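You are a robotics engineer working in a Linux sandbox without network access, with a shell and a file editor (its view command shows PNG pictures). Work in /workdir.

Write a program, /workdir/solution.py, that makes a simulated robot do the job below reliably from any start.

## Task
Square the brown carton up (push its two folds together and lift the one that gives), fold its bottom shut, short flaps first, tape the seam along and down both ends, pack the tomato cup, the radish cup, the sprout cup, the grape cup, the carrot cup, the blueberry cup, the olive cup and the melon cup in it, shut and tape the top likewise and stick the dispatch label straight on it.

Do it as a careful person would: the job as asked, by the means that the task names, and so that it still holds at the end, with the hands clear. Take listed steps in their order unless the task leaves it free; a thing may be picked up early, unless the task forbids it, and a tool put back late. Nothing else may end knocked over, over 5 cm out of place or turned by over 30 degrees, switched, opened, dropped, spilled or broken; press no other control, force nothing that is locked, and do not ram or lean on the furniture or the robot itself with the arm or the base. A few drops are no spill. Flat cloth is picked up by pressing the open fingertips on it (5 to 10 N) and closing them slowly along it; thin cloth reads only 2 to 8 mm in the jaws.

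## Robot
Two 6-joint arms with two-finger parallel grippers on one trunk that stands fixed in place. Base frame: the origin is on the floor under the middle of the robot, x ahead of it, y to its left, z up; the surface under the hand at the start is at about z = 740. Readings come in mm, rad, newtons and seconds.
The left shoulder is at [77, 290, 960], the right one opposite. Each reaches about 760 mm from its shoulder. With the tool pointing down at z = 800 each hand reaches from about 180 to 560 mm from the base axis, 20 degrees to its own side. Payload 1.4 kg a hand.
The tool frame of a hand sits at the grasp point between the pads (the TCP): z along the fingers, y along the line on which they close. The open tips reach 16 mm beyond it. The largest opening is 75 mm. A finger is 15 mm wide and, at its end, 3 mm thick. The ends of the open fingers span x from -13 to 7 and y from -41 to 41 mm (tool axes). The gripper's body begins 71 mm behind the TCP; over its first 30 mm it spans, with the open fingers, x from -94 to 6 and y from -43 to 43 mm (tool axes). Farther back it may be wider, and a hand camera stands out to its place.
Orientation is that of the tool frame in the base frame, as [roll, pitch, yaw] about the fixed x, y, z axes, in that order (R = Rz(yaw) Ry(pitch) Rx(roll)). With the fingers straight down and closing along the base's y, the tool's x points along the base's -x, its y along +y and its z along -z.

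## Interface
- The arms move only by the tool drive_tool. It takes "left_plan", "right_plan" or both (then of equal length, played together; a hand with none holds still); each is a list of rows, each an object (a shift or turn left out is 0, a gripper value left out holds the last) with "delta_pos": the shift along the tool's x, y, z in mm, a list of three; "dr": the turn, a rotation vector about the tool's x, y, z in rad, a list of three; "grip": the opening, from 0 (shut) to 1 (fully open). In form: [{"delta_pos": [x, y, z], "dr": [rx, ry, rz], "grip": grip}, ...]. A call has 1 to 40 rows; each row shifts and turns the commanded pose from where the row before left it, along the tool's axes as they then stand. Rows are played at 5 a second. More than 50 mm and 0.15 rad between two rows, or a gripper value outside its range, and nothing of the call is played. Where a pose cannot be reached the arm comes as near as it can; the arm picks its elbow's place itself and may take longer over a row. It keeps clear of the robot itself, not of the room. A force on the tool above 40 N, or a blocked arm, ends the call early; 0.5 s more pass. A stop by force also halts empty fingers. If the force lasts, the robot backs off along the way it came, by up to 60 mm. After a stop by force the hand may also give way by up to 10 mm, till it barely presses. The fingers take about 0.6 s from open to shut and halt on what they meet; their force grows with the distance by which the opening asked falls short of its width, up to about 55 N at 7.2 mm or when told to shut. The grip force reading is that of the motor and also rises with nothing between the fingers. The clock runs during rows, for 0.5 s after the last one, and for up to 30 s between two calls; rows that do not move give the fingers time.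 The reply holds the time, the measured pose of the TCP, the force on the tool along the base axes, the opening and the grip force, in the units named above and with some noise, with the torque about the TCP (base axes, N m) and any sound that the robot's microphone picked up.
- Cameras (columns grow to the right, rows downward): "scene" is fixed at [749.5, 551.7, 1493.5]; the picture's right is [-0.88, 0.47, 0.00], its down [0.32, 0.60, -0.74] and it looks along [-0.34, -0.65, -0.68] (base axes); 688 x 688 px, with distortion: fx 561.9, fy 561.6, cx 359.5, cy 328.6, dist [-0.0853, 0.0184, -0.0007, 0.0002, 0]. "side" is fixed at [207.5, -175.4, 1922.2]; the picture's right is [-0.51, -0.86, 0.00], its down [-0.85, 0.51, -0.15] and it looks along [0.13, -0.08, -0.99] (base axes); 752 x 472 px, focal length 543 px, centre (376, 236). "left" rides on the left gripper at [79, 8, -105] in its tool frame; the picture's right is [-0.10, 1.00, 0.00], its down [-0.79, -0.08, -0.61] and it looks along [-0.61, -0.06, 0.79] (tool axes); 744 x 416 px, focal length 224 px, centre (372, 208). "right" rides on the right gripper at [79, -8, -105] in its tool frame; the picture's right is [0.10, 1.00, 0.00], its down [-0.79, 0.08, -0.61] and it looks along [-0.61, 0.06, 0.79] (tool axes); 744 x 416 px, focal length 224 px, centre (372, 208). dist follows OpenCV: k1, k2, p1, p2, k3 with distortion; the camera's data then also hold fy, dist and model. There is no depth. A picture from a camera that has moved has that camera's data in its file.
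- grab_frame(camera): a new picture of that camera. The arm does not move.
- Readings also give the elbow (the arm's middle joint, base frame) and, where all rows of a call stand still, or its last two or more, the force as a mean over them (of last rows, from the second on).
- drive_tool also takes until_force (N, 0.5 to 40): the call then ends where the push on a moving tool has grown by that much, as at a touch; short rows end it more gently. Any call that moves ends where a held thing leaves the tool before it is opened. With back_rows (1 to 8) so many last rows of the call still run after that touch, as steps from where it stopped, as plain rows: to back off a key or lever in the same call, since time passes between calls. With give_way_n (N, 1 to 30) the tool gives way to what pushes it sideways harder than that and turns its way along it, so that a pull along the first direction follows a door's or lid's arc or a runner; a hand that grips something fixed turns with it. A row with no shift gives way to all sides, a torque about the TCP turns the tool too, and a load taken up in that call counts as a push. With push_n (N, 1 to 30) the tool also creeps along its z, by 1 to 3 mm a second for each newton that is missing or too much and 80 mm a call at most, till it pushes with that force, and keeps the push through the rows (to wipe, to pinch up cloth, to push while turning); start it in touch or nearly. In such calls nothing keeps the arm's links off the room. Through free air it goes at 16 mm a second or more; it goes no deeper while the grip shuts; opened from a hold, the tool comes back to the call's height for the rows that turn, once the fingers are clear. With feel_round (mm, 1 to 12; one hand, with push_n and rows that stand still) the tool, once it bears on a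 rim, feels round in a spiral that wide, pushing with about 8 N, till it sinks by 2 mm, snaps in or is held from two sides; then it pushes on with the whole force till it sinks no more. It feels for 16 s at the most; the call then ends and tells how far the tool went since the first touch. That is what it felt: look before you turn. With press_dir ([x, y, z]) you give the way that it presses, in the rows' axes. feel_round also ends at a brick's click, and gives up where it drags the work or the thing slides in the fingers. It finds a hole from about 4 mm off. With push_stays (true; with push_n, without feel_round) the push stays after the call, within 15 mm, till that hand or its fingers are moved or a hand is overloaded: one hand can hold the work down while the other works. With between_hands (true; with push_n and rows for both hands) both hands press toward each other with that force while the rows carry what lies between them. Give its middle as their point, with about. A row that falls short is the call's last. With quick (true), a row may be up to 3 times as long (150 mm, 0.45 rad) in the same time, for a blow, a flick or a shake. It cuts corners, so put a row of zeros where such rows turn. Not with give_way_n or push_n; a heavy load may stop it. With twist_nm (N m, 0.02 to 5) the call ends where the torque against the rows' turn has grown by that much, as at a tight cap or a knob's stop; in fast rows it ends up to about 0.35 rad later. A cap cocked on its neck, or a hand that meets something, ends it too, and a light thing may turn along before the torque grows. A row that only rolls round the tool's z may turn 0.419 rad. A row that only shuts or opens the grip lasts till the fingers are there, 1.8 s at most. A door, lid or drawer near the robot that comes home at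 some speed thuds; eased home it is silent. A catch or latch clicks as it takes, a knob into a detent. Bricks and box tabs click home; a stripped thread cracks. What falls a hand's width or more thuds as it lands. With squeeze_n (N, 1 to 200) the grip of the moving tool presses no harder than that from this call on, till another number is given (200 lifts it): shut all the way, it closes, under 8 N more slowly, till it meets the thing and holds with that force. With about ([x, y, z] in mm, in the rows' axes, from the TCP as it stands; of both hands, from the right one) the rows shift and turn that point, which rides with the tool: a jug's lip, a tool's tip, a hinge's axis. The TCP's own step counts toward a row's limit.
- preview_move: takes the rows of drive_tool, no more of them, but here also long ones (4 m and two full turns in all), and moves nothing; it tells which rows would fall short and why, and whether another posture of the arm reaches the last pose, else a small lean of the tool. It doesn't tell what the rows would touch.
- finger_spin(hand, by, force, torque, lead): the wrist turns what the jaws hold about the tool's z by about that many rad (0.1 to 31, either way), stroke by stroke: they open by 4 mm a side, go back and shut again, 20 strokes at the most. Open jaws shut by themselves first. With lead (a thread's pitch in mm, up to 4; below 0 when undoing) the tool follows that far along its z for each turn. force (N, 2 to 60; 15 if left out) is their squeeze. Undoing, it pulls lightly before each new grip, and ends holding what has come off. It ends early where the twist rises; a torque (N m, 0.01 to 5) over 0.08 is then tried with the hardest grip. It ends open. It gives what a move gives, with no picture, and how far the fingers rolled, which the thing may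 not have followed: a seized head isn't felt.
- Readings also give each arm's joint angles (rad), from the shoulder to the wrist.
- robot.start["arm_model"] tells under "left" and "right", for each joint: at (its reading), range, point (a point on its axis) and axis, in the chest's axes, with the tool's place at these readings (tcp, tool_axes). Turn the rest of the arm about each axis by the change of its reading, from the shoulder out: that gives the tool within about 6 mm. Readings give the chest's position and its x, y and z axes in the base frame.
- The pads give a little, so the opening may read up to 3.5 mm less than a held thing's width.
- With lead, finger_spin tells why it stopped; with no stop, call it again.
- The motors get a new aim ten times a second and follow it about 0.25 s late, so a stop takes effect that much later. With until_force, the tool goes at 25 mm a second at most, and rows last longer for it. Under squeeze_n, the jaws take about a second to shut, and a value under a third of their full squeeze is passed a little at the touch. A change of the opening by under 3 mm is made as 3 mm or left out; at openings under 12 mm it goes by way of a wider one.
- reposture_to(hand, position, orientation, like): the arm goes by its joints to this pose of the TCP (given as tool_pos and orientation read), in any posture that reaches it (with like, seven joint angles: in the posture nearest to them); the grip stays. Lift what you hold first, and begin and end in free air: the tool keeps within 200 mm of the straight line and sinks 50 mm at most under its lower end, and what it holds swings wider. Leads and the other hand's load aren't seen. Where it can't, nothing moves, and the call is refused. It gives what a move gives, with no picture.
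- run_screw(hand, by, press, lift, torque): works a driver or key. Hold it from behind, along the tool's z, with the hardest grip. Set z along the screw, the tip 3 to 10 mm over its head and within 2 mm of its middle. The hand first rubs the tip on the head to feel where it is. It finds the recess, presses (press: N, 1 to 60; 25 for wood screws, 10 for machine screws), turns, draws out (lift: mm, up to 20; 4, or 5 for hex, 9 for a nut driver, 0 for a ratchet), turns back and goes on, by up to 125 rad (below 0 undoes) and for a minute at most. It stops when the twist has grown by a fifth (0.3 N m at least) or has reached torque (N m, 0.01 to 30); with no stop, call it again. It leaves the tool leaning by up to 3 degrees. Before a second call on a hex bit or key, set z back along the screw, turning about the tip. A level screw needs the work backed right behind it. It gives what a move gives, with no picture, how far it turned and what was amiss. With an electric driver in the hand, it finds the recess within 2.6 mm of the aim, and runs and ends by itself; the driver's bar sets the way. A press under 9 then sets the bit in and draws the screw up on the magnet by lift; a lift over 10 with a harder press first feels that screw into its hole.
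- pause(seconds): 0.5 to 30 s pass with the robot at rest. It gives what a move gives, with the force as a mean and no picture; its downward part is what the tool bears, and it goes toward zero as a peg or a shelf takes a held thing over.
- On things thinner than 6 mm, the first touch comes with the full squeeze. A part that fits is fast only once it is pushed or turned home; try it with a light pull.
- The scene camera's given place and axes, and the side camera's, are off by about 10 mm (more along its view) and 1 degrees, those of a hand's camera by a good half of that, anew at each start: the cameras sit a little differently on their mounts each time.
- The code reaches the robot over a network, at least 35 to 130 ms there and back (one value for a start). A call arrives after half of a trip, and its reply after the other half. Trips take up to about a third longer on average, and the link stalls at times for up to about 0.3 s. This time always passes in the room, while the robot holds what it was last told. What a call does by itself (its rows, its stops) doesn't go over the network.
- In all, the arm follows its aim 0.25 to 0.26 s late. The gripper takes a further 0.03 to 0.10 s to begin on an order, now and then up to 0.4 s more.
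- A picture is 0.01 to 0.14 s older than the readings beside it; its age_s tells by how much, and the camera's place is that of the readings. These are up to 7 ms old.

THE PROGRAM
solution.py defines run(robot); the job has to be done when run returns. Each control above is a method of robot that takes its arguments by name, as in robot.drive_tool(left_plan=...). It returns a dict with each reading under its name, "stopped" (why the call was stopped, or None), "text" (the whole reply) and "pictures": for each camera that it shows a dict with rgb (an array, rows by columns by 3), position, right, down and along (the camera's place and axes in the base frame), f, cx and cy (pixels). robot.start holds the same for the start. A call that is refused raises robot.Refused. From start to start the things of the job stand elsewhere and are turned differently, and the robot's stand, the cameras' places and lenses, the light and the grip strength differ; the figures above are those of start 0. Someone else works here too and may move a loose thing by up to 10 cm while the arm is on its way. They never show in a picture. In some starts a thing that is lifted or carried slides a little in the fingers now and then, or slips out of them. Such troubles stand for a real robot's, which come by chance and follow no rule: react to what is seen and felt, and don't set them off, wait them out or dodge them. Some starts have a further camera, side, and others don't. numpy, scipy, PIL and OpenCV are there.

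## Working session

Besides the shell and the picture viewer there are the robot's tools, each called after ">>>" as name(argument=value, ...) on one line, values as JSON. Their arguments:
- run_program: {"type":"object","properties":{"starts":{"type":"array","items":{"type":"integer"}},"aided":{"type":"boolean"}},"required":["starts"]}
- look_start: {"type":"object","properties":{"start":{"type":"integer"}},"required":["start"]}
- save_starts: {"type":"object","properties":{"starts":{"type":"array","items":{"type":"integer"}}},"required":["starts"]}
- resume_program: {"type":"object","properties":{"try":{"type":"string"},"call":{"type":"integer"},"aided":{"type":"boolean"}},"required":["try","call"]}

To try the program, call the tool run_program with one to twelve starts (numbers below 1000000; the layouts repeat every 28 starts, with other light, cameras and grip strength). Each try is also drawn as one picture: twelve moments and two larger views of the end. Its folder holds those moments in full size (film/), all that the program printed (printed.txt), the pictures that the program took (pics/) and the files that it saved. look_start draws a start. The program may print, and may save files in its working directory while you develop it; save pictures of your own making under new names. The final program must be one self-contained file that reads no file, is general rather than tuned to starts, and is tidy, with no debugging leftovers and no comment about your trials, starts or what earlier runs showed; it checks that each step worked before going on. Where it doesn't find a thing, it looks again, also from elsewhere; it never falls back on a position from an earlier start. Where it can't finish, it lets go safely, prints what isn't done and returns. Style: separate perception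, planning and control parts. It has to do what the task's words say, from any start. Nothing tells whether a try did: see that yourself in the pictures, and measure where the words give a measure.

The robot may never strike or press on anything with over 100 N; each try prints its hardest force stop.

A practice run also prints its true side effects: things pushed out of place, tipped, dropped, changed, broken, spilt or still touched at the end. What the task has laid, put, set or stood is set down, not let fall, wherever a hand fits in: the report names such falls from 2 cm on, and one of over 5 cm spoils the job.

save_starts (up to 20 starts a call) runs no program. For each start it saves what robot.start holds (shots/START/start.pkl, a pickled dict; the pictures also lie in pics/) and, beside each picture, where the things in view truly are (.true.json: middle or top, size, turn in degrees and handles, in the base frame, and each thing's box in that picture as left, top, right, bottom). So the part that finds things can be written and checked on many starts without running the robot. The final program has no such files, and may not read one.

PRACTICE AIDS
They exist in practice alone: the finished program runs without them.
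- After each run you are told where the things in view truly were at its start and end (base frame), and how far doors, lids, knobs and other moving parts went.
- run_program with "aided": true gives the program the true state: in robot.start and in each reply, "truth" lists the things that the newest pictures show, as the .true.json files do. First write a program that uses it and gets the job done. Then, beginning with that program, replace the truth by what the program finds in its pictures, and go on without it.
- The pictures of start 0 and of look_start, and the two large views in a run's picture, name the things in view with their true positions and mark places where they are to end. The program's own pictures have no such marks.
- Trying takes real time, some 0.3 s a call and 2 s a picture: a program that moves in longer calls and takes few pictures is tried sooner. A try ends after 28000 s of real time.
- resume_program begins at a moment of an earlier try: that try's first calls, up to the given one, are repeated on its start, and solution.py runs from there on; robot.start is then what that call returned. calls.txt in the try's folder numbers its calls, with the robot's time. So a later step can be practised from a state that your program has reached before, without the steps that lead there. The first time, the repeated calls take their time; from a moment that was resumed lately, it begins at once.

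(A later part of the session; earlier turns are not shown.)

```bash
cd /workdir && cat src/54_carton_moves.py
```

```text
# ========================================== planning: squaring and turning the carton

class Squaring:
    """The hands' poses, and their pushes, that open the flat carton into a tube and bend it past square."""

    def __init__(self, carton, site, lean=0.0):
        self.lean = lean
        self.along, self.toward = unit(flat(carton.T[:3, 0])), unit(flat(carton.T[:3, 2]))
        self.fold = flat(carton.T[:3, 3]) + Z * TABLE - self.along * (HALF_LENGTH + HALF_WIDTH * cosd(carton.skew))
        self.slide = float(np.clip((site[:3, 3] - self.fold) @ self.along - HALF_LENGTH, 0, 170))

    def tip(self, distance, height, tilt):
        """Shut fingers with their end at a distance from the left fold; they tilt to point toward the right, and
        lean away from the robot."""
        R = turn(self.along, self.lean) @ axes_zx(self.along * sind(tilt) - Z * cosd(tilt), self.toward)
        return tool_at(self.fold + self.along * distance + Z * (height + abs(self.lean) / 15) + self.toward * self.lean, R, TIP)

    def beside_folds(self, height):
        return self.tip(-13, height, 5), self.tip(435, height, -5)

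    def pinch(self):
        """Both tips, the force between them, and the force that keeps the left one on the table."""
        return self.tip(-1, 0, 8), self.tip(421, 2, -8), 5, 3

    def pop(self):
        """The same, while the right fold is pushed in and lifted."""
        return [self.pinch()] + [(self.tip(3, 0, 8), self.tip(415, height, -8), force, 6)
                                 for height, force in ((7, 15), (14, 28), (45, 28))]

    def rise(self, skew, force):
        """The same, with the right wall pushed up to this angle."""
        shift = self.slide * np.interp(skew, [30, 45, 90], [0, 0.12, 1]) if force else self.slide
        radius, pressing = 170 if skew < 35 and force else 158, skew < 50 and force > 0
        tilt = np.interp(skew, [30, 45, 60, 75, 90, 105], [8, 10, 20, 25, 35, 40]) if force else 40
        return (self.tip(shift, 1 if pressing else 12, tilt),
                self.tip(shift + 250 + radius * cosd(skew), radius * sind(skew), -15 if force else -12 - skew / 4), force, 6 * pressing)

    def finger_on_wall(self, skew, radius, tilt):
        """The open right hand with its lower finger's end on the right wall, and that point."""
        place = self.fold + self.along * (250 + radius * cosd(skew)) + Z * radius * sind(skew)
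        R = axes_zx(-self.along * sind(tilt) - Z * cosd(tilt), self.toward) @ turn(Y, -20)
        return tool_at(place, R, TIP - Y * FULL_OPENING / 2 * np.sign(R[2, 1])), place

    def cradle(self, skew):
        """The open right hand astride the upper right edge."""
        tilt = min(45.0, (180 - skew) * 0.45)
        return self.finger_on_wall(skew, 170 - FULL_OPENING * sind(tilt) / sind(skew), tilt)

    def carton(self, skew, shift=0.0):
        return lying_carton(self.fold + self.along * shift, self.along, skew)


def handy_place(carton, site):
    """The flat carton, moved as little as it takes to lie well for both arms."""
    x, y, _ = apply(inv(site), carton.T[:3, 3])
    yaw = wrap(bearing(carton.T[:3, 0]) - bearing(site[:3, 0]))
    shift = site[:3, :3] @ vec(np.clip(x, -60, 75) - x, np.clip(y, 10, 35) - y, 0)
    return carton.but(nudged(carton.T, [*shift[:2], np.clip(yaw, -3, 3) - yaw]))


def plan_fetch(kins, carton, site):
    """Stages by which both hands, pinching the flat carton by its folds, bring it to a handy place."""
    goal, room, ways = handy_place(carton, site).T, Room(FIXED_SHAPES).without("table"), []
    for lean in (0, 8, -8, 16, -16, 24, 32):
        stages = [Squaring(carton.but(blend(carton.T, goal, s)), site, lean) for s in np.linspace(0, 1, 5)]
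        value = max(strain(kins[hand], T, room, hand_balls(hand, 0))[0] for stage in stages[::4] for height in (3, 90)
                    for hand, T in zip(HANDS, stage.beside_folds(height)))
        ways.append((max(value, 0.2) + abs(lean) / 200, stages))
    return min(ways, key=lambda way: way[0])[1]


def carry_path(carton, goal, count):
    """The lying carton's poses as it is stood up at the goal. Its far lower edge gets there early, while it still
    trails the hand: pushed ahead, it would jam on the table."""
    foot = vec(0, -HALF_WIDTH, corners(carton.but(np.eye(4)).shapes())[:, 2].min())
    first, last, path = apply(carton.T, foot), apply(goal, foot), [carton.T]
    for s in np.linspace(0, 1, count + 1):
        progress, lift = (np.interp(6 * s, range(7), keys) for keys in ((0, 0.2, 0.45, 0.7, 0.92, 1, 1), (10, 15, 20, 25, 22, 12, 6)))
        T = carton.but(blend(carton.T, goal, s)).set_down().T
        path.append(shifted(T, flat(first + (last - first) * progress - apply(T, foot)) + Z * lift))
    return path + [carton.but(goal).set_down().T]


def flap_grip(carton, along, slant, bend, flip, depth=26.0):
    """In the carton's frame: the pads on both faces of the far flap, the fingers coming over its edge."""
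    R = axes_zy(-Z * cosd(slant) + X * sind(slant), Y * flip)
    return carton.but(np.eye(4)).flap("far", bend) @ pose(R, [along, 0, FLAP - depth])


def plan_stand_up(kin, hand, carton, room, goal):
    """The tool poses by which one hand, holding the lying carton's uppermost flap, stands it up at the goal."""
    body, balls = Room(carton.but(np.eye(4)).groups()), hand_balls(hand, 30)

    def grips(p, flip, path):
        bends = np.interp(np.linspace(0, 1, len(path)), [0.35, 0.85], p[2:]) + carton.upper["far"]
        return [flap_grip(carton, p[0], p[1], bend, flip) for bend in bends]

    def trouble(p, flip, path=carry_path(carton, goal, 4)):
        local = grips(p, flip, path)
        values = [strain(kin, T @ grip, room, balls)[0] for T, grip in zip(path, local)]
        for T, grip in ((path[0], local[0]), (path[-1], local[-1])):
            gaps = body.gaps(placed(grip, balls))
            gaps[body.names.index("far flap"), FINGERS] = 99
            values += [1 - gaps.min() / 16, strain(kin, backed(T @ grip, 50), room, balls)[0]]
        strained = max(0, abs(p[0]) - 75) / 10 + max(0, abs(p[1]) - 50) / 10 + max(0, np.abs(p[2:]).max() - 15) / 5
        return max(values) + 0.2 * np.mean(values) + abs(p[0]) / 300 + np.abs(p[2:]).sum() / 150 + strained

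    seeds = [(along, slant, -10, 10) for along in (-60, 0, 60) for slant in (-45, -25, 0, 25, 45)]
    value, flip, p = min((value, flip, tuple(p)) for flip in (1, -1)
                         for p, value in [minimise(lambda p: trouble(p, flip), seeds, (15, 10, 8, 8), rounds=12)])
    path = carry_path(carton, goal, 6)
    return value, [T @ grip for T, grip in zip(path, grips(np.array(p), flip, path))]


class Touch:
    """A hand's pose on the work: the place where it touches, the way in which it pushes, and its opening."""

    def __init__(self, T, place, push, opening):
        self.T, self.place, self.push, self.opening = T, place, push, opening

    def pressing(self, kin, force):
        return kin.loaded(self.T, self.push * force, self.place)

    def off(self, distance):
        return shifted(self.T, -self.push * distance)


def end_pinch(C, hand, pivot, way, lean):
    """The shut fingers' end on the hand's own end wall, on a line through the pivot. They lean from the wall's normal
    toward the far side, or by `way` degrees below it."""
    inward = unit(flat(C[:3, 0])) * SIDE[hand]
    aside = cross(Z, inward) * SIDE[hand] * cosd(way) - Z * sind(way)
    place = apply(C, pivot) - inward * (HALF_LENGTH + BOARD)
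    R = axes_zx(inward * cosd(lean) + aside * sind(lean), -aside)
    return Touch(tool_at(place, R, TIP), place, inward, 0.0)


def plan_lay_down(kins, carton, room, goal):
    """The touches by which both hands lift the standing carton beside its middle, so that it swings over between
    their tips, and lay it at the goal."""
    last = carton.but(goal).set_down().T
    tilted = [last @ about([0, HALF_WIDTH + BOARD, -HALF_HEIGHT - FLAP], X, angle) for angle in (45, 30, 15, 0)]
    path = [carton.T, shifted(carton.T, Z * 35), shifted(tilted[0], Z * 8), *tilted]

    def touches(p):
        return [[end_pinch(C, hand, [0, *p[:2]], *p[2 + 2 * k:4 + 2 * k]) for k, hand in enumerate(HANDS)] for C in path]

    def trouble(p):
        stations, values = touches(p), []
        for k, hand in enumerate(HANDS):
            first, top, end = (stations[n][k] for n in (0, 2, -1))
            values.append(max(strain(kins[hand], T, room, hand_balls(hand, 0))[0]
                              for T in (first.off(30), first.T, top.T, end.T, end.off(30))))
        beyond = np.maximum(0, np.abs(p - [-50, 0, 45, 20, 45, 20]) - [12, 24, 90, 5, 90, 5]).sum()
        return max(values) + 0.3 * min(values) + beyond / 4 + (p[0] + p[1]) / 130

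    seeds = [(-45, up, left, 23, right, 23) for up in (0, 20) for left in (25, 45, 65) for right in (45, 70)]
    return touches(minimise(trouble, seeds, (5, 8, 10, 2, 10, 2), rounds=16)[0])


WIDE_TURN = 25


def plan_steering(kins, carton, room, goal):
    """The touches by which two fingertips on opposite walls bring the standing carton to the goal. For a wide turn
    they push at opposite ends of these walls; else they hold the carton between them."""
    last = carton.but(goal).set_down()
    path = [carton.but(blend(carton.T, last.T, s)) for s in np.linspace(0, 1, 7)]
    bodies = [Room(stage.groups()) for stage in path]
    swing = yaw_to(carton.T, goal)
    lever = np.sign(swing) if abs(swing) > WIDE_TURN else 0

    def touches(hand, p):
        side, out = max(SIDES, key=lambda side: last.wall(side)[0][1, 1] * SIDE[hand]), []
        for stage, (head, lean, roll) in zip(path, np.linspace(p[:3], p[3:], len(path))):
            W, half = stage.wall(side)
            place = apply(W, [-lever * (half - 22), BOARD / 2, HALF_HEIGHT - 22])
            out.append(Touch(tool_at(place, down(place, head, lean)[:3, :3] @ turn(Z, roll), TIP), place, -W[:3, 1], 0.0))
        return out

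    def trouble(hand, p):
        way, balls = touches(hand, p), hand_balls(hand, 0)
        values = [strain(kins[hand], T, room, balls, want=35)[0] for T in (way[0].off(30), way[2].T, way[4].T, way[6].off(30))]
        for touch, body in list(zip(way, bodies))[::2]:
            values.append(0.6 - body.clearance(np.delete(placed(touch.off(14), balls), FINGERTIPS, 0)) / 20)
            values.append(0 if lever else 3 * (0.9 - touch.T[:3, 2] @ touch.push))
        return max(values) + 0.5 * np.mean(np.maximum(values, 0)) + norm(p[:3] - p[3:]) / 600

    def best(hand):
        seeds = [(-SIDE[hand] * head, lean, roll) * 2 for head in (30, 60, 90, 120) for lean in (15, 40, 70) for roll in (-60, 0, 60)]
        return touches(hand, minimise(lambda p: trouble(hand, p), seeds, (15, 8, 20) * 2)[0])

    return list(zip(*map(best, HANDS)))


# ==================================================== planning: folding the flaps

HOOK_KEYS = np.array([[0, 35, 11, 0, 56, 20], [45, 35, 11, 0, 56, 20], [60, 36, 8, 25, 44, 16], [90, 36, 0, 80, 14, 4],
                      [120, 28, 0, 90, 14, 0], [155, 16, 0, 90, 14, 0]], float)


def hook(carton, hand, angle, off=0.0, radius=63.0):
    """The pad of the outer finger on the short flap at the hand's own end."""
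    lean, tilt, roll, opening, aside = (np.interp(angle, HOOK_KEYS[:, 0], column) for column in HOOK_KEYS.T[1:])
    inward, away = -carton.wall(hand)[0][:3, 1], carton.T[:3, 1]
    fingers = (inward * sind(lean) - Z * cosd(lean)) * cosd(tilt) + away * sind(tilt)
    R = axes_zx(fingers, -away * cosd(roll) - inward * sind(roll))
    F = carton.flap(hand, angle)
    place = apply(F, [-aside, BOARD / 2 + off, radius])
    return Touch(tool_at(place, R, vec(0, SIDE[hand] * opening / 2, 15)), place, -F[:3, 1], opening)


LONG_FLAP_KEYS = {"near": [(0, 16, 3), (8, 16, 8), (20, 15, 10), (35, 12, 9), (50, 8, 8), (65, 2, 8), (78, -4, 8), (90, -6, 10)],
                  "far": [(0, 18, 3), (8, 18, 8), (20, 17, 10), (35, 15, 9), (50, 12, 8), (65, 7, 11), (78, 3, 15), (90, 0, 18)]}


def flat_press(carton, side, angle, slope, up=0.0, along=-65.0, opening=34.0):
    """The back of the left hand's lower finger on a long flap's edge, sloping toward the way of folding."""
    push = -Z * cosd(slope) - carton.wall(side)[0][:3, 1] * sind(slope)
    way = heading(bearing(carton.T[:3, 0]) + 52)
    R = axes_zy(unit(way - push * (way @ push)) * cosd(18) + push * sind(18), -push)
    place = apply(carton.flap(side, angle), [0, BOARD / 2, FLAP]) + carton.T[:3, 0] * along + Z * up
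    return Touch(tool_at(place, R, vec(-13.5, -opening / 2 - 17, -26)), place, push, opening)


def straddle(carton, hand, short, far, slack=0.0):
    """A hand astride the far flap, as two touches: its inner fingertip on the short flap at its own end, and its
    outer finger on the far flap's edge, or `slack` mm off it."""
    along, F = carton.T[:3, 0], carton.flap(hand, short)
    R = turn(along, max(12, far + 4)) @ down(along, bearing(along * SIDE[hand]), 24)[:3, :3]
    tip = apply(F, [0, BOARD / 2, 45]) + carton.T[:3, 1] * (HALF_WIDTH - 34)
    edge = apply(carton.flap("far", far), [0, BOARD / 2, FLAP]) - along * SIDE[hand] * 85
    outward = R[:, 1] * SIDE[hand]
    opening = min(FULL_OPENING, (edge - tip) @ outward - 2 + slack)
    T = tool_at(tip, R, TIP - Y * SIDE[hand] * (opening / 2 + 2))
    return Touch(T, tip, -F[:3, 1], opening), Touch(T, edge, -outward, opening)


def far_hook(carton, angle, off=0.0, opening=44.0):
    """The pad of the right hand's outer finger on the far flap. It pushes from nearly straight above, so that the
    carton does not slide."""
    F, along = carton.flap("far", angle), carton.T[:3, 0]
    place = apply(F, [0, BOARD / 2 + off, 66]) + along * 80
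    R = turn(along, np.interp(angle, [45, 90], [18, 0])) @ down(place, bearing(-along), 18)[:3, :3]
    return Touch(tool_at(place, R, vec(-3, -opening / 2, 15)), place, unit(-F[:3, 1] - 1.5 * Z), opening)


def short_flap_grip(carton, hand):
    """The fingers, from above, round the upright short flap at the hand's own end."""
    F = carton.flap(hand)
    place = apply(F, [0, 0, FLAP - 24]) - carton.T[:3, 1] * 10
    return tool_at(place, down(place, bearing(carton.T[:3, 1]), 10)[:3, :3], vec(-5, 0, 4))


def plan_site(world):
    """Where the carton stands to be folded and taped: on the table, as near as may be to where the arms work best."""
    def site(p):
        return pose(turn(Z, p[2]), [p[0], p[1], TABLE + HALF_HEIGHT + FLAP])

    def cost(p):
        feet = apply(site(p), [[x * HALF_LENGTH, y * HALF_WIDTH, 0] for x in (-1, 1) for y in (-1, 1)])
        return norm((p - best) * [1, 0.6, 3]) + 10 * max(0, world.overhang(feet) + 15)

    best = vec(410, -82, -88)
    own = vec(*world.carton.T[:2, 3], bearing(world.carton.T[:3, 0]))
    return site(minimise(cost, [best, own], (25, 25, 6), rounds=30)[0])


def packing_site(site):
    """Farther left, where the left hand gets at all corners of the carton."""
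    return shifted(site, Y * 112 - X * 16) @ pose(turn(Z, -7))


def work_space(kins, carton, site):
    """The shapes that the carton passes through from lying flat to being packed, and balls for the hands that open it."""
    plan, stages = Squaring(handy_place(carton, site), site), plan_fetch(kins, carton, site)
    tubes = [stage.carton(2) for stage in stages] + [plan.carton(skew, plan.slide) for skew in (30, 90, 150)]
    tips = [stage.beside_folds(3) for stage in stages]
    tips += [plan.beside_folds(3), plan.rise(60, 9), plan.rise(105, 6), (plan.tip(plan.slide - 30, 20, 40), plan.beside_folds(3)[1])]
    shapes = [box(site @ pose(None, [-20, 15, 0]), [HALF_LENGTH + 65, HALF_WIDTH + 85, 150]),
              box(packing_site(site), [HALF_LENGTH + 40, HALF_WIDTH + 45, 150]),
              drum(shifted(site, X * 8), 180, 150), box(shifted(plan.beside_folds(3)[1], Z * 15), [60, 22, 10])]
    return shapes + [shape for tube in tubes for shape in tube.shapes()], \
        np.vstack([placed(T, hand_balls(hand, 0)) for pair in tips for hand, T in zip(HANDS, pair)])
```

```bash
cd /workdir && cat src/74_carton_work.py src/80_job.py
```

```text
# ================================================= control: shaping the carton

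class Folding:
    """Squares the carton up, turns it, and folds its flaps."""

    def __init__(self, arms, eyes):
        self.arms, self.eyes, self.world = arms, eyes, arms.world

    def squeeze(self, plan, stations, step):
        """Takes both tips through the stations, pushing toward each other."""
        for *tips, force, downward in stations:
            pushes = plan.along * force - Z * downward, -plan.along * force
            self.arms.both([[self.arms.kin[hand].loaded(T, push, apply(T, TIP)) for hand, T, push in zip(HANDS, tips, pushes)]], step=step)

    def come_beside_folds(self, plan):
        arms, before = self.arms, self.world.carton
        for hand, T in zip(HANDS, plan.beside_folds(90)):
            arms.travel(hand, T, grip=0)
        if self.eyes.fit([*map(arms.look, HANDS), *self.eyes.fixed_views()]) and gap(before.T, self.world.carton.T)[0] > 10:
            raise Trouble("the carton has been moved")
        arms.both([plan.beside_folds(22)])
        for hand, T in zip(HANDS, plan.beside_folds(22)):
            arms.settle(hand, T)
        arms.both([[shifted(arms.aim[hand], -Z * 22) for hand in HANDS]], step=10)

    def fetch(self, stages):
        self.come_beside_folds(stages[0])
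        for stage in stages:
            self.squeeze(stage, [stage.pinch()], 6)
        self.arms.both([stages[-1].beside_folds(height) for height in (3, 25, 90)], step=12)
        self.world.carton = stages[-1].carton(2)

    def pop(self, plan):
        arms = self.arms
        self.come_beside_folds(plan)
        self.squeeze(plan, plan.pop(), 5)
        self.squeeze(plan, [plan.rise(*key) for key in ((30, 12), (45, 10), (60, 9), (75, 8), (90, 7), (105, 6))], 12)
        self.squeeze(plan, [plan.rise(skew, 0) for skew in (80, 55, 30)], 14)
        off = shifted(arms.aim["right"], plan.along * 40)
        arms.move("right", off, shifted(off, plan.along * 10 + Z * 50))
        self.world.carton = plan.carton(42, plan.slide)

    def bend_past_square(self, plan):
        """With the left tip as a stop, raises the right wall; then presses the tube over from above."""
        arms, kin, along = self.arms, self.arms.kin["right"], plan.along
        start = self.world.carton.skew

        def lean_on(touch, ahead, downward):
            T, place = touch
            arms.move("right", kin.loaded(T, -along * ahead - Z * downward, place), step=10)

        arms.travel("left", plan.tip(-25, 60, 40), grip=0)
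        arms.move("left", plan.tip(-12, 14, 40), step=15)
        arms.settle("left", plan.tip(-12, 14, 40))
        arms.move("left", shifted(arms.aim["left"], along * 10 - Z * 2))
        arms.travel("right", shifted(plan.finger_on_wall(start, 170, 50)[0], along * 40 + Z * 30), grip=FULL_OPENING)
        arms.move("right", plan.finger_on_wall(start, 145, 50)[0], step=15)
        for skew, radius in ((55, 130), (70, 135), (85, 140), (101, 140)):
            lean_on(plan.finger_on_wall(max(skew, start), radius, 48), 3, 0)
        lean_on(plan.cradle(101), 2, 7)
        arms.move("left", plan.tip(-30, 20, 40), plan.tip(-60, 90, 40), plan.tip(-190, 200, 20))
        for skew, force in ((113, 7), (126, 5), (135, 3)):
            lean_on(plan.cradle(skew), 1.5, force)
        arms.pause(8)
        last = plan.cradle(85)[0]
        arms.move("right", *[plan.cradle(skew)[0] for skew in (125, 110, 95)],
                  *[shifted(last, (Z + along) * off) for off in (30, 70)], step=15)
        self.world.carton = plan.carton(86)

    def stand_up(self, goal):
        """Takes the lying carton by its uppermost flap and stands it at the goal."""
        arms, carton = self.arms, self.world.carton
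        room = Room(self.world.groups()).without(*carton.groups())
        plans = {hand: plan_stand_up(arms.kin[hand], hand, carton, room, goal) for hand in HANDS}
        hand = min(HANDS, key=lambda hand: plans[hand][0])
        poses = plans[hand][1]
        arms.park(OTHER[hand])
        arms.travel(hand, backed(poses[0], 60), grip=55)
        arms.move(hand, poses[0], step=12)
        arms.grip(hand, 0, 2, squeeze_n=200)
        if not 1.2 < arms.opening(hand) < 6:
            raise Trouble("the carton's flap is not in the fingers")
        arms.load[hand] = FLAP_LOAD
        arms.move(hand, *poses[1:], step=15, swing=0.08)
        arms.let_go(hand, 50)
        self.world.carton = carton.but(goal).set_down()
        arms.move(hand, backed(poses[-1], 55), step=15)

    def carry_by_tips(self, plan, goal, force):
        """Presses both hands' shut tips on the carton, and leads them through the planned touches."""
        arms, carton = self.arms, self.world.carton
        stations = plan(arms.kin, carton, Room(self.world.groups()).without(*carton.groups()), goal)
        for hand, touch in zip(HANDS, stations[0]):
            arms.travel(hand, touch.off(30), grip=0)
        arms.both([[touch.off(8) for touch in stations[0]]], step=12)
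        pressed = [[touch.pressing(arms.kin[hand], force) for hand, touch in zip(HANDS, touches)] for touches in stations]
        arms.both(pressed[:1], step=4)
        arms.both(pressed[1:], step=6)
        arms.both([[touch.off(distance) for touch in stations[-1]] for distance in (3, 30)], step=10)
        self.world.carton = carton.but(goal).set_down()

    def lay_down(self, goal):
        """Takes the standing carton between both hands and lays it on its far wall."""
        self.carry_by_tips(plan_lay_down, goal, 6)
        self.world.carton = self.world.carton.turned_over()

    def steer(self, goal):
        """Turns the standing carton on the table."""
        self.carry_by_tips(plan_steering, goal, 0.3 if abs(yaw_to(self.world.carton.T, goal)) > WIDE_TURN else 4)

    def slide(self, goal):
        """Draws the open carton over the table by its short flaps."""
        arms, carton = self.arms, self.world.carton
        moved = carton.but(goal).set_down()
        first, last = ([short_flap_grip(c, hand) for hand in HANDS] for c in (carton, moved))
        for hand, T in zip(HANDS, first):
            arms.travel(hand, shifted(T, Z * 65), grip=45)
        arms.both([first], step=15)
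        arms.both([first] * 2, grips=dict.fromkeys(HANDS, 0), squeeze_n=200)
        if not all(1.2 < arms.opening(hand) < 6 for hand in HANDS):
            raise Trouble("the carton's flaps are not in the fingers")
        arms.both([last], step=10)
        arms.both([last] * 2, grips=dict.fromkeys(HANDS, 40))
        self.world.carton = moved
        arms.both([[shifted(T, Z * 65) for T in last]])

    def press_through(self, stations, force):
        """Leads both hands through their touches, each pushing as hard as it takes to keep up."""
        arms, forces = self.arms, dict.fromkeys(HANDS, force)
        for k, touches in enumerate(stations):
            for _ in range(4):
                arms.both([[touch.pressing(arms.kin[hand], forces[hand] * (1 if k else 0.5)) for hand, touch in zip(HANDS, touches)]],
                          step=8, swing=0.08, grips={hand: touch.opening for hand, touch in zip(HANDS, touches)})
                lags = [0.0]
                for hand, touch in zip(HANDS, touches if k else []):
                    point = apply(inv(touch.T), touch.place)
                    lags.append((touch.place - apply(arms.read(hand), point)) @ touch.push)
                    give = (apply(touch.pressing(arms.kin[hand], 1), point) - touch.place) @ touch.push
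                    forces[hand] = float(np.clip(forces[hand] + 0.7 * lags[-1] / (give + 0.4), 2, 10))
                if max(lags) < 5:
                    break

    def hook_short_flaps(self, last):
        arms, carton = self.arms, self.world.carton
        for hand in HANDS:
            arms.travel(hand, hook(carton, hand, 0, 30, 70).T, grip=56)
        self.press_through([[hook(carton, hand, angle) for hand in HANDS] for angle in (*range(0, last, 15), last)], 5)

    def crease_short_flaps(self, angle):
        """Bends both short flaps in, and holds them till they have taken the bend."""
        arms, carton, rest = self.arms, self.world.carton, 0.6 * angle
        self.hook_short_flaps(angle)
        arms.pause(12)
        arms.both([[hook(carton, hand, a).T for hand in HANDS] for a in np.linspace(angle, rest, 5)[1:]], step=15)
        arms.both([[shifted(hook(carton, hand, rest).T, Z * up - carton.T[:3, 0] * SIDE[hand] * out) for hand in HANDS]
                   for up, out in ((30, 10), (90, 70))])
        self.world.carton = carton.but(left=rest, right=rest, skew=90)

    def lock_short_flaps(self):
        """Short flaps that have sprung up would jam the long ones. So the hands hold them down, and bend the far
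        flap over them."""
        arms, carton = self.arms, self.world.carton

        def lean_on(short, far, downward, inward, slack=0.0):
            touches = [straddle(carton, hand, short, far, slack) for hand in HANDS]
            aims = [arms.kin[hand].loaded(tip.pressing(arms.kin[hand], downward), edge.push * inward, edge.place)
                    for hand, (tip, edge) in zip(HANDS, touches)]
            arms.both([aims], step=6, swing=0.05, grips=dict.fromkeys(HANDS, touches[0][0].opening))

        bent = float(np.clip(carton.upper["far"], 0, 40))
        start = [straddle(carton, hand, 52, bent, 30)[0].T for hand in HANDS]
        for hand, T in zip(HANDS, start):
            arms.travel(hand, backed(T, 75), grip=FULL_OPENING)
        arms.both([start], step=12)
        for short, force in ((75, 3), (98, 9)):
            lean_on(short, bent, force, 0, 30)
        for far in (2, 10, 18, 26, 34, 42, 48):
            lean_on(98, max(far, bent), 9, min(3.2, 1 + far / 15))
        self.world.carton = carton.but(left=90, right=90, far=46)

    def crease_far_flap(self):
        """The right hand takes the far flap over from both, and creases it."""
        arms, carton, kin = self.arms, self.world.carton, self.arms.kin["right"]

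        def leave(hand, far):
            touch = straddle(carton, hand, 88, far, 14)[0]
            arms.move(hand, touch.T, step=8, grip=touch.opening)
            arms.move(hand, backed(touch.T, 100), step=14)

        leave("right", 46)
        first = far_hook(carton, 46)
        arms.travel("right", shifted(first.T, Z * 45), grip=first.opening)
        arms.move("right", first.off(10), step=12)
        arms.settle("right", first.off(10))
        for angle, force in ((46, 5), (52, 9), (54, 9)):
            arms.move("right", far_hook(carton, angle).pressing(kin, force), step=6)
        leave("left", 46)
        for angle, force in ((60, 9), (75, 9), (88, 10)):
            arms.move("right", far_hook(carton, angle).pressing(kin, force), step=8)
        arms.pause(6)
        arms.move("right", *[far_hook(carton, angle).T for angle in (80, 65, 50)], shifted(far_hook(carton, 50).T, Z * 60), step=12)
        self.world.carton = carton.but(far=50)

    def hold_long_flaps(self):
        arms, carton = self.arms, self.world.carton
        angle, slope, force = LONG_FLAP_KEYS["far"][-1]
        arms.move("left", shifted(flat_press(carton, "far", angle, slope).pressing(arms.kin["left"], force), -Z * 10), step=5, swing=0.05)
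        self.world.carton = carton.but(near=90, far=90)

    def hold_again(self):
        angle, slope, _ = LONG_FLAP_KEYS["far"][-1]
        self.arms.travel("left", flat_press(self.world.carton, "far", angle, slope, 40).T, grip=34)
        self.hold_long_flaps()

    def press_long_flap(self, side):
        arms, carton, keys = self.arms, self.world.carton, LONG_FLAP_KEYS[side]
        arms.travel("left", flat_press(carton, side, 0, keys[0][1], 30).T, grip=34)
        for angle, slope, force in keys:
            touch = flat_press(carton, side, angle, slope, 8 if angle < 40 else 0)
            arms.move("left", touch.pressing(arms.kin["left"], force), step=8, swing=0.08)

    def shut_long_flaps(self):
        """Creases the near flap, folds the far one, and stays with the left hand on both."""
        arms, carton = self.arms, self.world.carton
        self.press_long_flap("near")
        arms.pause(6)
        arms.move("left", *[flat_press(carton, "near", *key).T for key in ((78, -4), (60, 0), (50, 3, 15), (50, 3, 70))], step=12)
        self.world.carton = carton.but(near=50)
        self.press_long_flap("far")
        self.hold_long_flaps()


# ================================================================= the job

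class Job:
    """The steps, each with its check."""

    def __init__(self, robot):
        self.world = World()
        self.arms = Arms(robot, self.world)
        self.eyes = Eyes(self.arms)
        self.handling, self.folding = Handling(self.arms, self.eyes), Folding(self.arms, self.eyes)
        self.taping, self.labelling = Taping(self.arms, self.eyes), Labelling(self.arms, self.eyes)
        self.site = self.gun_home = self.gun_rest = None

    def steps(self):
        return [("find the things", self.survey), ("lay the tape gun ready", self.ready_gun),
                ("square the carton up", self.square_up), ("stand it up", self.stand_up),
                ("shut and tape its bottom", self.seal_bottom), ("turn it over", self.turn_over),
                ("pack the cups", self.pack), ("shut and tape its top", self.seal_top),
                ("put the tape gun back", self.gun_back), ("stick the label on", self.label)]

    def free_hands(self):
        """Sets down what the hands hold, and takes them off the work."""
        arms = self.arms
        for hand in HANDS:
            if arms.load[hand].name in (None, "carton", "label"):
                arms.withdraw(hand)
        for hand in HANDS:
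            self.handling.put_aside(hand, self.gun_rest)

    def insist(self, action, done, failure, tries=3.0):
        """Does an action till a check finds it done. A slip counts as less than a failed try."""
        while tries > 0:
            tries -= 1
            try:
                action()
            except Trouble as trouble:
                print("Trouble:", trouble)
                tries += 0.7 * isinstance(trouble, Slip)
                self.free_hands()
            if done():
                return
        raise Trouble(failure)

    def survey(self):
        self.eyes.survey()
        self.site = plan_site(self.world)
        if max(norm(flat(self.site[:3, 3] - self.arms.kin[hand].base)) for hand in HANDS) > 580:
            raise Trouble("no part of the table is in reach of both hands")

    def make_room(self):
        world = self.world
        shapes, hands = work_space(self.arms.kin, world.carton, self.site)
        balls = np.vstack([hands, filling(shapes), gun_space(self.gun_rest)])
        self.insist(lambda: self.handling.clear(balls), lambda: not world.fallen and not cups_among(world, balls),
                    "the cups cannot be moved out of the way")

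    def gun_lies_at(self, G):
        far, angle = gap(self.world.gun, G)
        return far < 25 and angle < 0.25

    def move_gun(self, G):
        def there():
            self.eyes.gun()
            return self.gun_lies_at(G)

        self.insist(lambda: self.handling.leave_gun(G, self.handling.take_gun(CARRY_GRIP, TAPING_GRIP, goal=G)), there,
                    "the tape gun does not get to its place")

    def ready_gun(self):
        self.gun_home = self.eyes.gun()
        self.gun_rest = plan_gun_rest(self.arms.kin["right"], self.world, work_space(self.arms.kin, self.world.carton, self.site)[0])
        self.make_room()
        self.move_gun(self.gun_rest)

    def square_up(self):
        eyes, world = self.eyes, self.world

        def skew():
            plan = Squaring(world.carton, self.site)
            return eyes.carton(*HANDS, or_else=[plan.carton(other) for other in (2, 45, 88)]).skew

        def handy():
            far, angle = gap(eyes.carton(*HANDS).T, handy_place(world.carton, self.site).T)
            return far < 18 and angle < 0.08

        def pop():
            self.make_room()
            if not handy():
                self.insist(lambda: self.folding.fetch(plan_fetch(self.arms.kin, world.carton, self.site)), handy,
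                            "the flat carton does not slide")
            self.folding.pop(Squaring(world.carton, self.site))

        self.insist(pop, lambda: skew() > 20, "the carton does not open")
        self.insist(lambda: self.folding.bend_past_square(Squaring(world.carton, self.site)), lambda: skew() > 78,
                    "the carton does not stay square")

    def carry_carton(self, carry, goal, turned=False):
        """Has the carton carried to a pose, on another of its sides."""
        before = self.world.carton

        def there():
            carton = self.eyes.carton(*HANDS, or_else=[before, after])
            return carton.T[:3, 2] @ after.T[:3, 2] > 0.9 and gap(carton.T, after.T)[0] < 45

        after = before.but(goal).set_down()
        after = after.turned_over() if turned else after
        self.insist(lambda: carry(goal), there, "the carton does not turn as it should")

    def stand_up(self):
        self.carry_carton(self.folding.stand_up, self.site @ pose(turn(Z, -5)))

    def turn_over(self):
        self.carry_carton(self.folding.lay_down, self.site @ pose(turn(X, -90), Y * 40), turned=True)
        self.carry_carton(self.folding.stand_up, packing_site(self.site))

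    def bent(self, hands, least, **failed):
        """Whether the upper flaps are bent by the least angles asked. They are as believed, or else near `failed`."""
        flaps = self.eyes.carton(*hands, or_else=[self.world.carton.but(**failed)]).upper
        return all(flaps[side] > angle for side, angle in least.items())

    def tape(self, whole):
        def lay():
            if not self.gun_lies_at(self.gun_rest):
                self.move_gun(self.gun_rest)
            self.arms.park("right")
            if min(self.world.carton.upper.values()) > 80:
                self.folding.hold_again()
            else:
                self.folding.shut_long_flaps()
            if not self.bent(["right"], dict(near=80, far=80), near=55, far=55):
                raise Trouble("the long flaps are not shut")
            self.handling.take_gun(TAPING_GRIP)
            self.taping.lay_strip(whole)
            self.handling.leave_gun(self.gun_rest, TAPING_GRIP)

        self.insist(lay, lambda: self.bent(HANDS, dict(near=80, far=80), near=55, far=55) and self.eyes.taped(),
                    "the tape is not along the seam and down the end")

    def shove(self, move, goal, far, angle):
        """Has the standing carton moved over the table, unless it is near enough to the goal."""
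        def there():
            on_the_way = [before.but(blend(before.T, goal, s)).set_down() for s in (0, 0.25, 0.5, 0.75)]
            return lies_near(self.eyes.carton(*HANDS, or_else=on_the_way).T, goal, far, angle)

        before = self.world.carton
        if not lies_near(before.T, goal, far, angle):
            self.insist(lambda: move(goal), there, "the carton does not move over the table")

    def seal(self, site):
        """Folds the long flaps over the short ones, and tapes the seam from both ends: only the right end can be
        taped with the carton held, so the carton is turned round in between."""
        self.tape(True)
        self.world.carton = self.world.carton.turned_round()
        self.shove(self.folding.steer, site @ pose(turn(Z, 64)), 30, 15)
        self.shove(self.folding.steer, site, 18, 5)
        self.tape(False)

    def seal_bottom(self):
        self.insist(lambda: self.folding.crease_short_flaps(148),
                    lambda: self.bent(HANDS, dict(left=82, right=82), left=45, right=45), "the short flaps do not stay down")
        self.shove(self.folding.steer, self.site, 22, 7)
        self.seal(self.site)

    def pack(self):
        for hand in HANDS:
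            self.arms.park(hand)
        self.eyes.contents("left")
        for name, slot in zip(LID_COLOURS, SLOTS):
            def inside():
                self.arms.park("right")
                return name in self.eyes.contents("left")

            if name not in self.world.packed:
                self.insist(lambda: self.handling.pack(name, slot), inside, "the %s cup is not in the carton" % name)

    def seal_top(self):
        goal = shifted(self.site, X * 20) @ pose(turn(Z, 2))

        def lock():
            self.folding.lock_short_flaps()
            self.folding.crease_far_flap()

        self.shove(self.folding.slide, goal, 20, 6)
        self.insist(lambda: self.folding.crease_short_flaps(100),
                    lambda: self.bent(HANDS, dict(left=50, right=50), left=20, right=20), "the short flaps do not bend")
        self.insist(lock, lambda: self.bent(HANDS, dict(left=78, right=78, far=35), left=65, right=65, far=15),
                    "the short flaps do not stay under the far one")
        self.seal(goal)

    def label(self):
        arms, world = self.arms, self.world

        def stick():
            spot = label_spot(world.carton)
            arms.park("left")
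            L = self.eyes.label()
            slant, first, last = plan_label(arms.kin["right"], arms.room("right"), L, spot)
            self.labelling.take(L, slant, first)
            self.labelling.lay(spot, slant, last)
            arms.park("right")
            self.labelling.rub_down(spot)

        def straight():
            self.eyes.carton("left")
            L = self.eyes.stuck_label()
            return L is not None and gap(L, label_spot(world.carton))[1] < math.radians(8)

        self.insist(stick, straight, "the label is not straight on the carton")
        arms.park("left")

    def gun_back(self):
        self.move_gun(self.gun_home)
```

```bash
cd /workdir && cat src/60_arms.py
```

```text
# ================================================================= control

def between(start, poses, step, swing):
    """Evenly spaced poses from the start through the given ones."""
    out = []
    for goal in poses:
        far, angle = gap(start, goal)
        count = max(1, math.ceil(far / step - 1e-6), math.ceil(angle / swing - 1e-6))
        out += [blend(start, goal, (k + 1) / count) for k in range(count)]
        start = goal
    return out


class Arms:
    """Both arms and the cameras. All poses that go in and out are true ones, in the base frame."""

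    def __init__(self, robot, world):
        self.robot, self.world, self.state = robot, world, robot.start
        self.nominal = {hand: Kinematics(robot.start, hand) for hand in HANDS}
        self.calibration = Calibration(self.nominal)
        self.command = {hand: self.reading(hand) for hand in HANDS}
        self.aim, self.heard, self.adrift = {}, "", set()
        self.load = dict.fromkeys(HANDS, NO_LOAD)
        self.recalibrated()

    @property
    def kin(self):
        return self.calibration.kin

    def recalibrated(self):
        self.aim = {hand: self.true_pose(hand, self.command[hand]) for hand in HANDS}

    def reading(self, hand):
        R = Rotation.from_euler("xyz", self.state[hand + "_orientation"]).as_matrix()
        return pose(R, self.state[hand + "_tool_pos"])

    def motor_angles(self, hand, reading):
        q, rough = self.nominal[hand].inverse(reading), np.array(self.state[hand + "_joint angles"])[Kinematics.USED]
        return rough if q is None or norm(q - rough) > 2.5 else q

    def load_on(self, hand, q):
        """The torques that the held thing's weight puts on the joints."""
        kin, load = self.nominal[hand], self.load[hand]
        return kin.torques(q, -Z * load.weight, apply(kin.forward(q), load.centre)) if load.weight else np.zeros(6)

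    def sag(self, hand, q):
        return self.kin[hand].flex * (self.nominal[hand].weight_on(q) + self.load_on(hand, q))

    def bent_joints(self, hand, reading):
        q = self.motor_angles(hand, reading)
        return q + self.sag(hand, q)

    def true_pose(self, hand, reading):
        return self.kin[hand].forward(self.bent_joints(hand, reading))

    def to_command(self, hand, T):
        q = self.kin[hand].inverse(T)
        if q is None:
            return self.command[hand] @ inv(self.aim[hand]) @ T
        return self.nominal[hand].forward(q - self.sag(hand, q) - self.load_on(hand, q) / Kinematics.STIFFNESS)

    def joints(self, hand):
        return self.bent_joints(hand, self.reading(hand))

    def read(self, hand):
        return self.true_pose(hand, self.reading(hand))

    def force(self, hand):
        return np.array(self.state[hand + "_ft_force"], float)

    def opening(self, hand):
        return float(self.state[hand + "_opening"])

    def tool_balls(self, hand, opening=None):
        return np.vstack([hand_balls(hand, self.opening(hand) if opening is None else opening), self.load[hand].balls])

    def balls(self, hand):
        return arm_balls(self.kin[hand], self.joints(hand), self.tool_balls(hand))

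    def room(self, hand):
        """All that this hand has to keep clear of, with the other arm where it is now."""
        return Room(self.world.groups(), self.balls(OTHER[hand]))

    def look(self, camera):
        """A new picture, or None where the robot lacks that camera."""
        if camera not in self.robot.start["pictures"]:
            return None
        reply = self.robot.grab_frame(camera=camera)
        self.state = {**self.state, **reply}
        view = View(camera, reply["pictures"][camera])
        if camera in HANDS:
            view.joints = self.motor_angles(camera, self.reading(camera))
            view.torques = self.nominal[camera].weight_on(view.joints) + self.load_on(camera, view.joints)
            view.mount = inv(self.reading(camera)) @ view.given
        self.calibration.correct(view)
        balls = np.vstack([self.balls(hand) for hand in HANDS])
        view.robot = balls[np.linalg.norm(balls[:, :3] - view.eye, axis=1) > 50]
        return view

    def pause(self, seconds):
        self.state = {**self.state, **self.robot.pause(seconds=seconds)}

    def row_to(self, hand, T):
        command = self.to_command(hand, T)
        step = inv(self.command[hand]) @ command
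        far, angle = gap(np.eye(4), step)
        step = blend(np.eye(4), step, min(1.0, 49 / max(far, 1), 0.148 / max(angle, 0.01)))
        self.aim[hand], self.command[hand] = T, self.command[hand] @ step
        return {"delta_pos": step[:3, 3].tolist(), "dr": rotvec_of(step[:3, :3]).tolist()}

    def drive(self, paths, grips, options):
        """One call of the robot. Gives the number of rows played, and why it ended early or None."""
        plans, commands = {}, {}
        for hand, path in paths.items():
            rows, commands[hand] = zip(*[(self.row_to(hand, T), self.command[hand]) for T in path])
            if grips.get(hand) is not None:
                rows[0]["grip"] = min(1.0, max(0.0, grips[hand] / FULL_OPENING))
            plans[hand + "_plan"] = list(rows)
        self.state = self.robot.drive_tool(**plans, **options)
        text, why, played = self.state["text"], self.state["stopped"], len(rows)
        self.heard += " ".join(line for line in text.split("\n") if line.startswith("heard"))
        if why:
            played = int(np.clip(int(re.search(r"\d+|$", why).group() or played), 1, played))
            for hand, path in paths.items():
                self.aim[hand], self.command[hand] = path[played - 1], commands[hand][played - 1]
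            self.adrift.update(paths)
        self.resync(*[hand for hand in HANDS if hand + " hand" in (why or "") or hand + " hand out of reach" in text])
        return played, why or ("out of reach" if "out of reach" in text else None)

    def play(self, paths, grips=None, **options):
        """Plays poses, one a row, for one hand or both. Gives None, or why the move ended early. The robot also stops
        where a finger merely loses touch; then the move goes on."""
        self.heard, aims, alarms = "", dict(self.aim), 0
        while any(paths.values()):
            count = max(map(len, paths.values()))
            paths = {hand: path + path[-1:] * (count - len(path)) for hand, path in paths.items()}
            played, why = self.drive({hand: path[:40] for hand, path in paths.items()}, grips or {}, options)
            if why and "left the tool" not in why:
                return why
            if why:
                hand, alarms = "left" if "left hand" in why else "right", alarms + 1
                self.check_hold(hand, 1.0)
                paths = {h: path + path[-1:] * (2 if alarms < 6 else 0) for h, path in {hand: [aims[hand]] * count, **paths}.items()}
            paths = {hand: path[played:] for hand, path in paths.items()}
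        for hand in HANDS:
            self.check_hold(hand)
        return None

    def check_hold(self, hand, wait=0.0):
        load = self.load[hand]
        if load.width and wait:
            self.pause(wait)
        if self.opening(hand) < load.width - 0.01 and load.width:
            self.load[hand] = NO_LOAD
            self.world.dropped(load.name, self.read(hand) @ load.frame)
            raise Slip("the %s has slipped out of the %s hand" % (load.name, hand))

    def resync(self, *hands):
        """After a stop, the robot's command is where its tool stands."""
        for hand in hands:
            self.command[hand], self.aim[hand] = self.reading(hand), self.read(hand)
            self.adrift.add(hand)

    def anchor(self, hand):
        """In free air, tells the robot outright where the hand is meant to be, as rows only tell it by how much to move."""
        command = self.command[hand]
        try:
            self.state = self.robot.reposture_to(hand=hand, position=command[:3, 3].tolist(), like=self.state[hand + "_joint angles"],
                                                 orientation=Rotation.from_matrix(command[:3, :3]).as_euler("xyz").tolist())
            self.adrift.discard(hand)
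        except self.robot.Refused:
            pass

    def follow(self, paths, grips, **options):
        """Like play, for moves that have to go through. A hand may fall short, but not run into something."""
        why = self.play(paths, grips, **options)
        if why and why != "out of reach":
            raise Trouble(why.split(";")[0])

    def move(self, hand, *poses, step=25.0, swing=0.11, grip=None, **options):
        self.follow({hand: between(self.aim[hand], poses, step, swing)}, {hand: grip}, **options)

    def both(self, pairs, step=25.0, swing=0.11, grips=None, **options):
        """Moves both hands in step through pairs of poses (left, right)."""
        paths, last = {hand: [] for hand in HANDS}, [self.aim[hand] for hand in HANDS]
        for pair in pairs:
            count = max(len(between(a, [b], step, swing)) for a, b in zip(last, pair))
            for hand, a, b in zip(HANDS, last, pair):
                paths[hand] += [blend(a, b, (k + 1) / count) for k in range(count)]
            last = pair
        self.follow(paths, grips, **options)

    def grip(self, hand, opening, rows=1, **options):
        self.play({hand: [self.aim[hand]] * rows}, {hand: opening}, **options)

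    def let_go(self, hand, opening):
        self.load[hand] = NO_LOAD
        self.move(hand, self.aim[hand])
        self.grip(hand, opening, 2)

    def withdraw(self, hand):
        """Takes an empty hand off whatever it touches."""
        if self.opening(hand) < 8 or self.load[hand].name:
            self.let_go(hand, self.opening(hand) + 15)
        if self.room(hand).clearance(self.balls(hand)) < 25:
            here = self.read(hand)
            self.move(hand, here, backed(here, 30), shifted(backed(here, 50), Z * 35), step=12)

    def park(self, hand):
        """Takes an arm to its own side, out of the way of the other and of the cameras."""
        head = 75 * SIDE[hand]
        place = down(flat(self.kin[hand].base) + heading(head) * 270 + Z * 985, head, 12)
        if gap(self.aim[hand], place)[0] > 20:
            self.travel(hand, place)

    def settle(self, hand, goal, point=TIP, within=1.5, tries=3):
        """Makes up for the arm's friction and sag, till a point of the free hand is where the goal has it."""
        for _ in range(tries):
            miss = apply(goal, point) - apply(self.read(hand), point)
            if norm(miss) < within or norm(miss) > 25:
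                break
            self.move(hand, shifted(self.aim[hand], 0.85 * miss))

    def travel(self, hand, goal, grip=None, room=None, pace=1.0):
        """Goes to a pose by a clear way; the fingers go to the given opening (mm) meanwhile."""
        kin = self.kin[hand]
        target = kin.inverse(goal)
        if kin.margin(target) < 0:
            raise Trouble("a pose is out of the %s arm's reach" % hand)
        balls = self.tool_balls(hand, max(self.opening(hand), grip or 0))
        room = room or self.room(hand)
        if room.clearance(arm_balls(kin, target, balls)) < 0:
            raise Trouble("something is in the %s arm's way" % hand)
        for attempt in range(3):
            start = kin.inverse(self.aim[hand])
            start = self.joints(hand) if start is None else start
            way = PathPlanner(kin, room, balls, attempt).plan(start, target)
            if way is None:
                break
            rows, last, before = [], self.aim[hand], self.aim[hand]
            for a, b in zip(way, way[1:]):
                for s in np.linspace(0, 1, 2 + int(np.abs(b - a).max() / 0.012))[1:]:
                    T = kin.forward(a + (b - a) * s)
                    far, angle = gap(last, T)
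                    if far > 36 * pace or angle > 0.125:
                        rows.append(before)
                        last = before
                    before = T
            rows = [self.aim[hand]] + between(self.aim[hand], rows + [goal], 44, 0.14)
            why = self.play({hand: rows[1:]}, {hand: grip})
            misses = [far + 200 * angle for far, angle in (gap(self.read(hand), T) for T in rows)]
            if why is None and misses[-1] < 35:
                astray = hand in self.adrift or gap(self.read(hand), goal)[0] > 9
                return self.anchor(hand) if astray else None
            self.resync(hand)
            at = int(np.argmin(misses))
            self.play({hand: between(self.aim[hand], rows[max(0, at - 4):max(1, at)][::-1], 25, 0.11)})
            room = room.plus(**{"hitch %d" % attempt: [drum(pose(None, rows[min(at + 1, len(rows) - 1)][:3, 3]), 5, 5)]})
        raise Trouble("no clear way for the %s arm" % hand)
```

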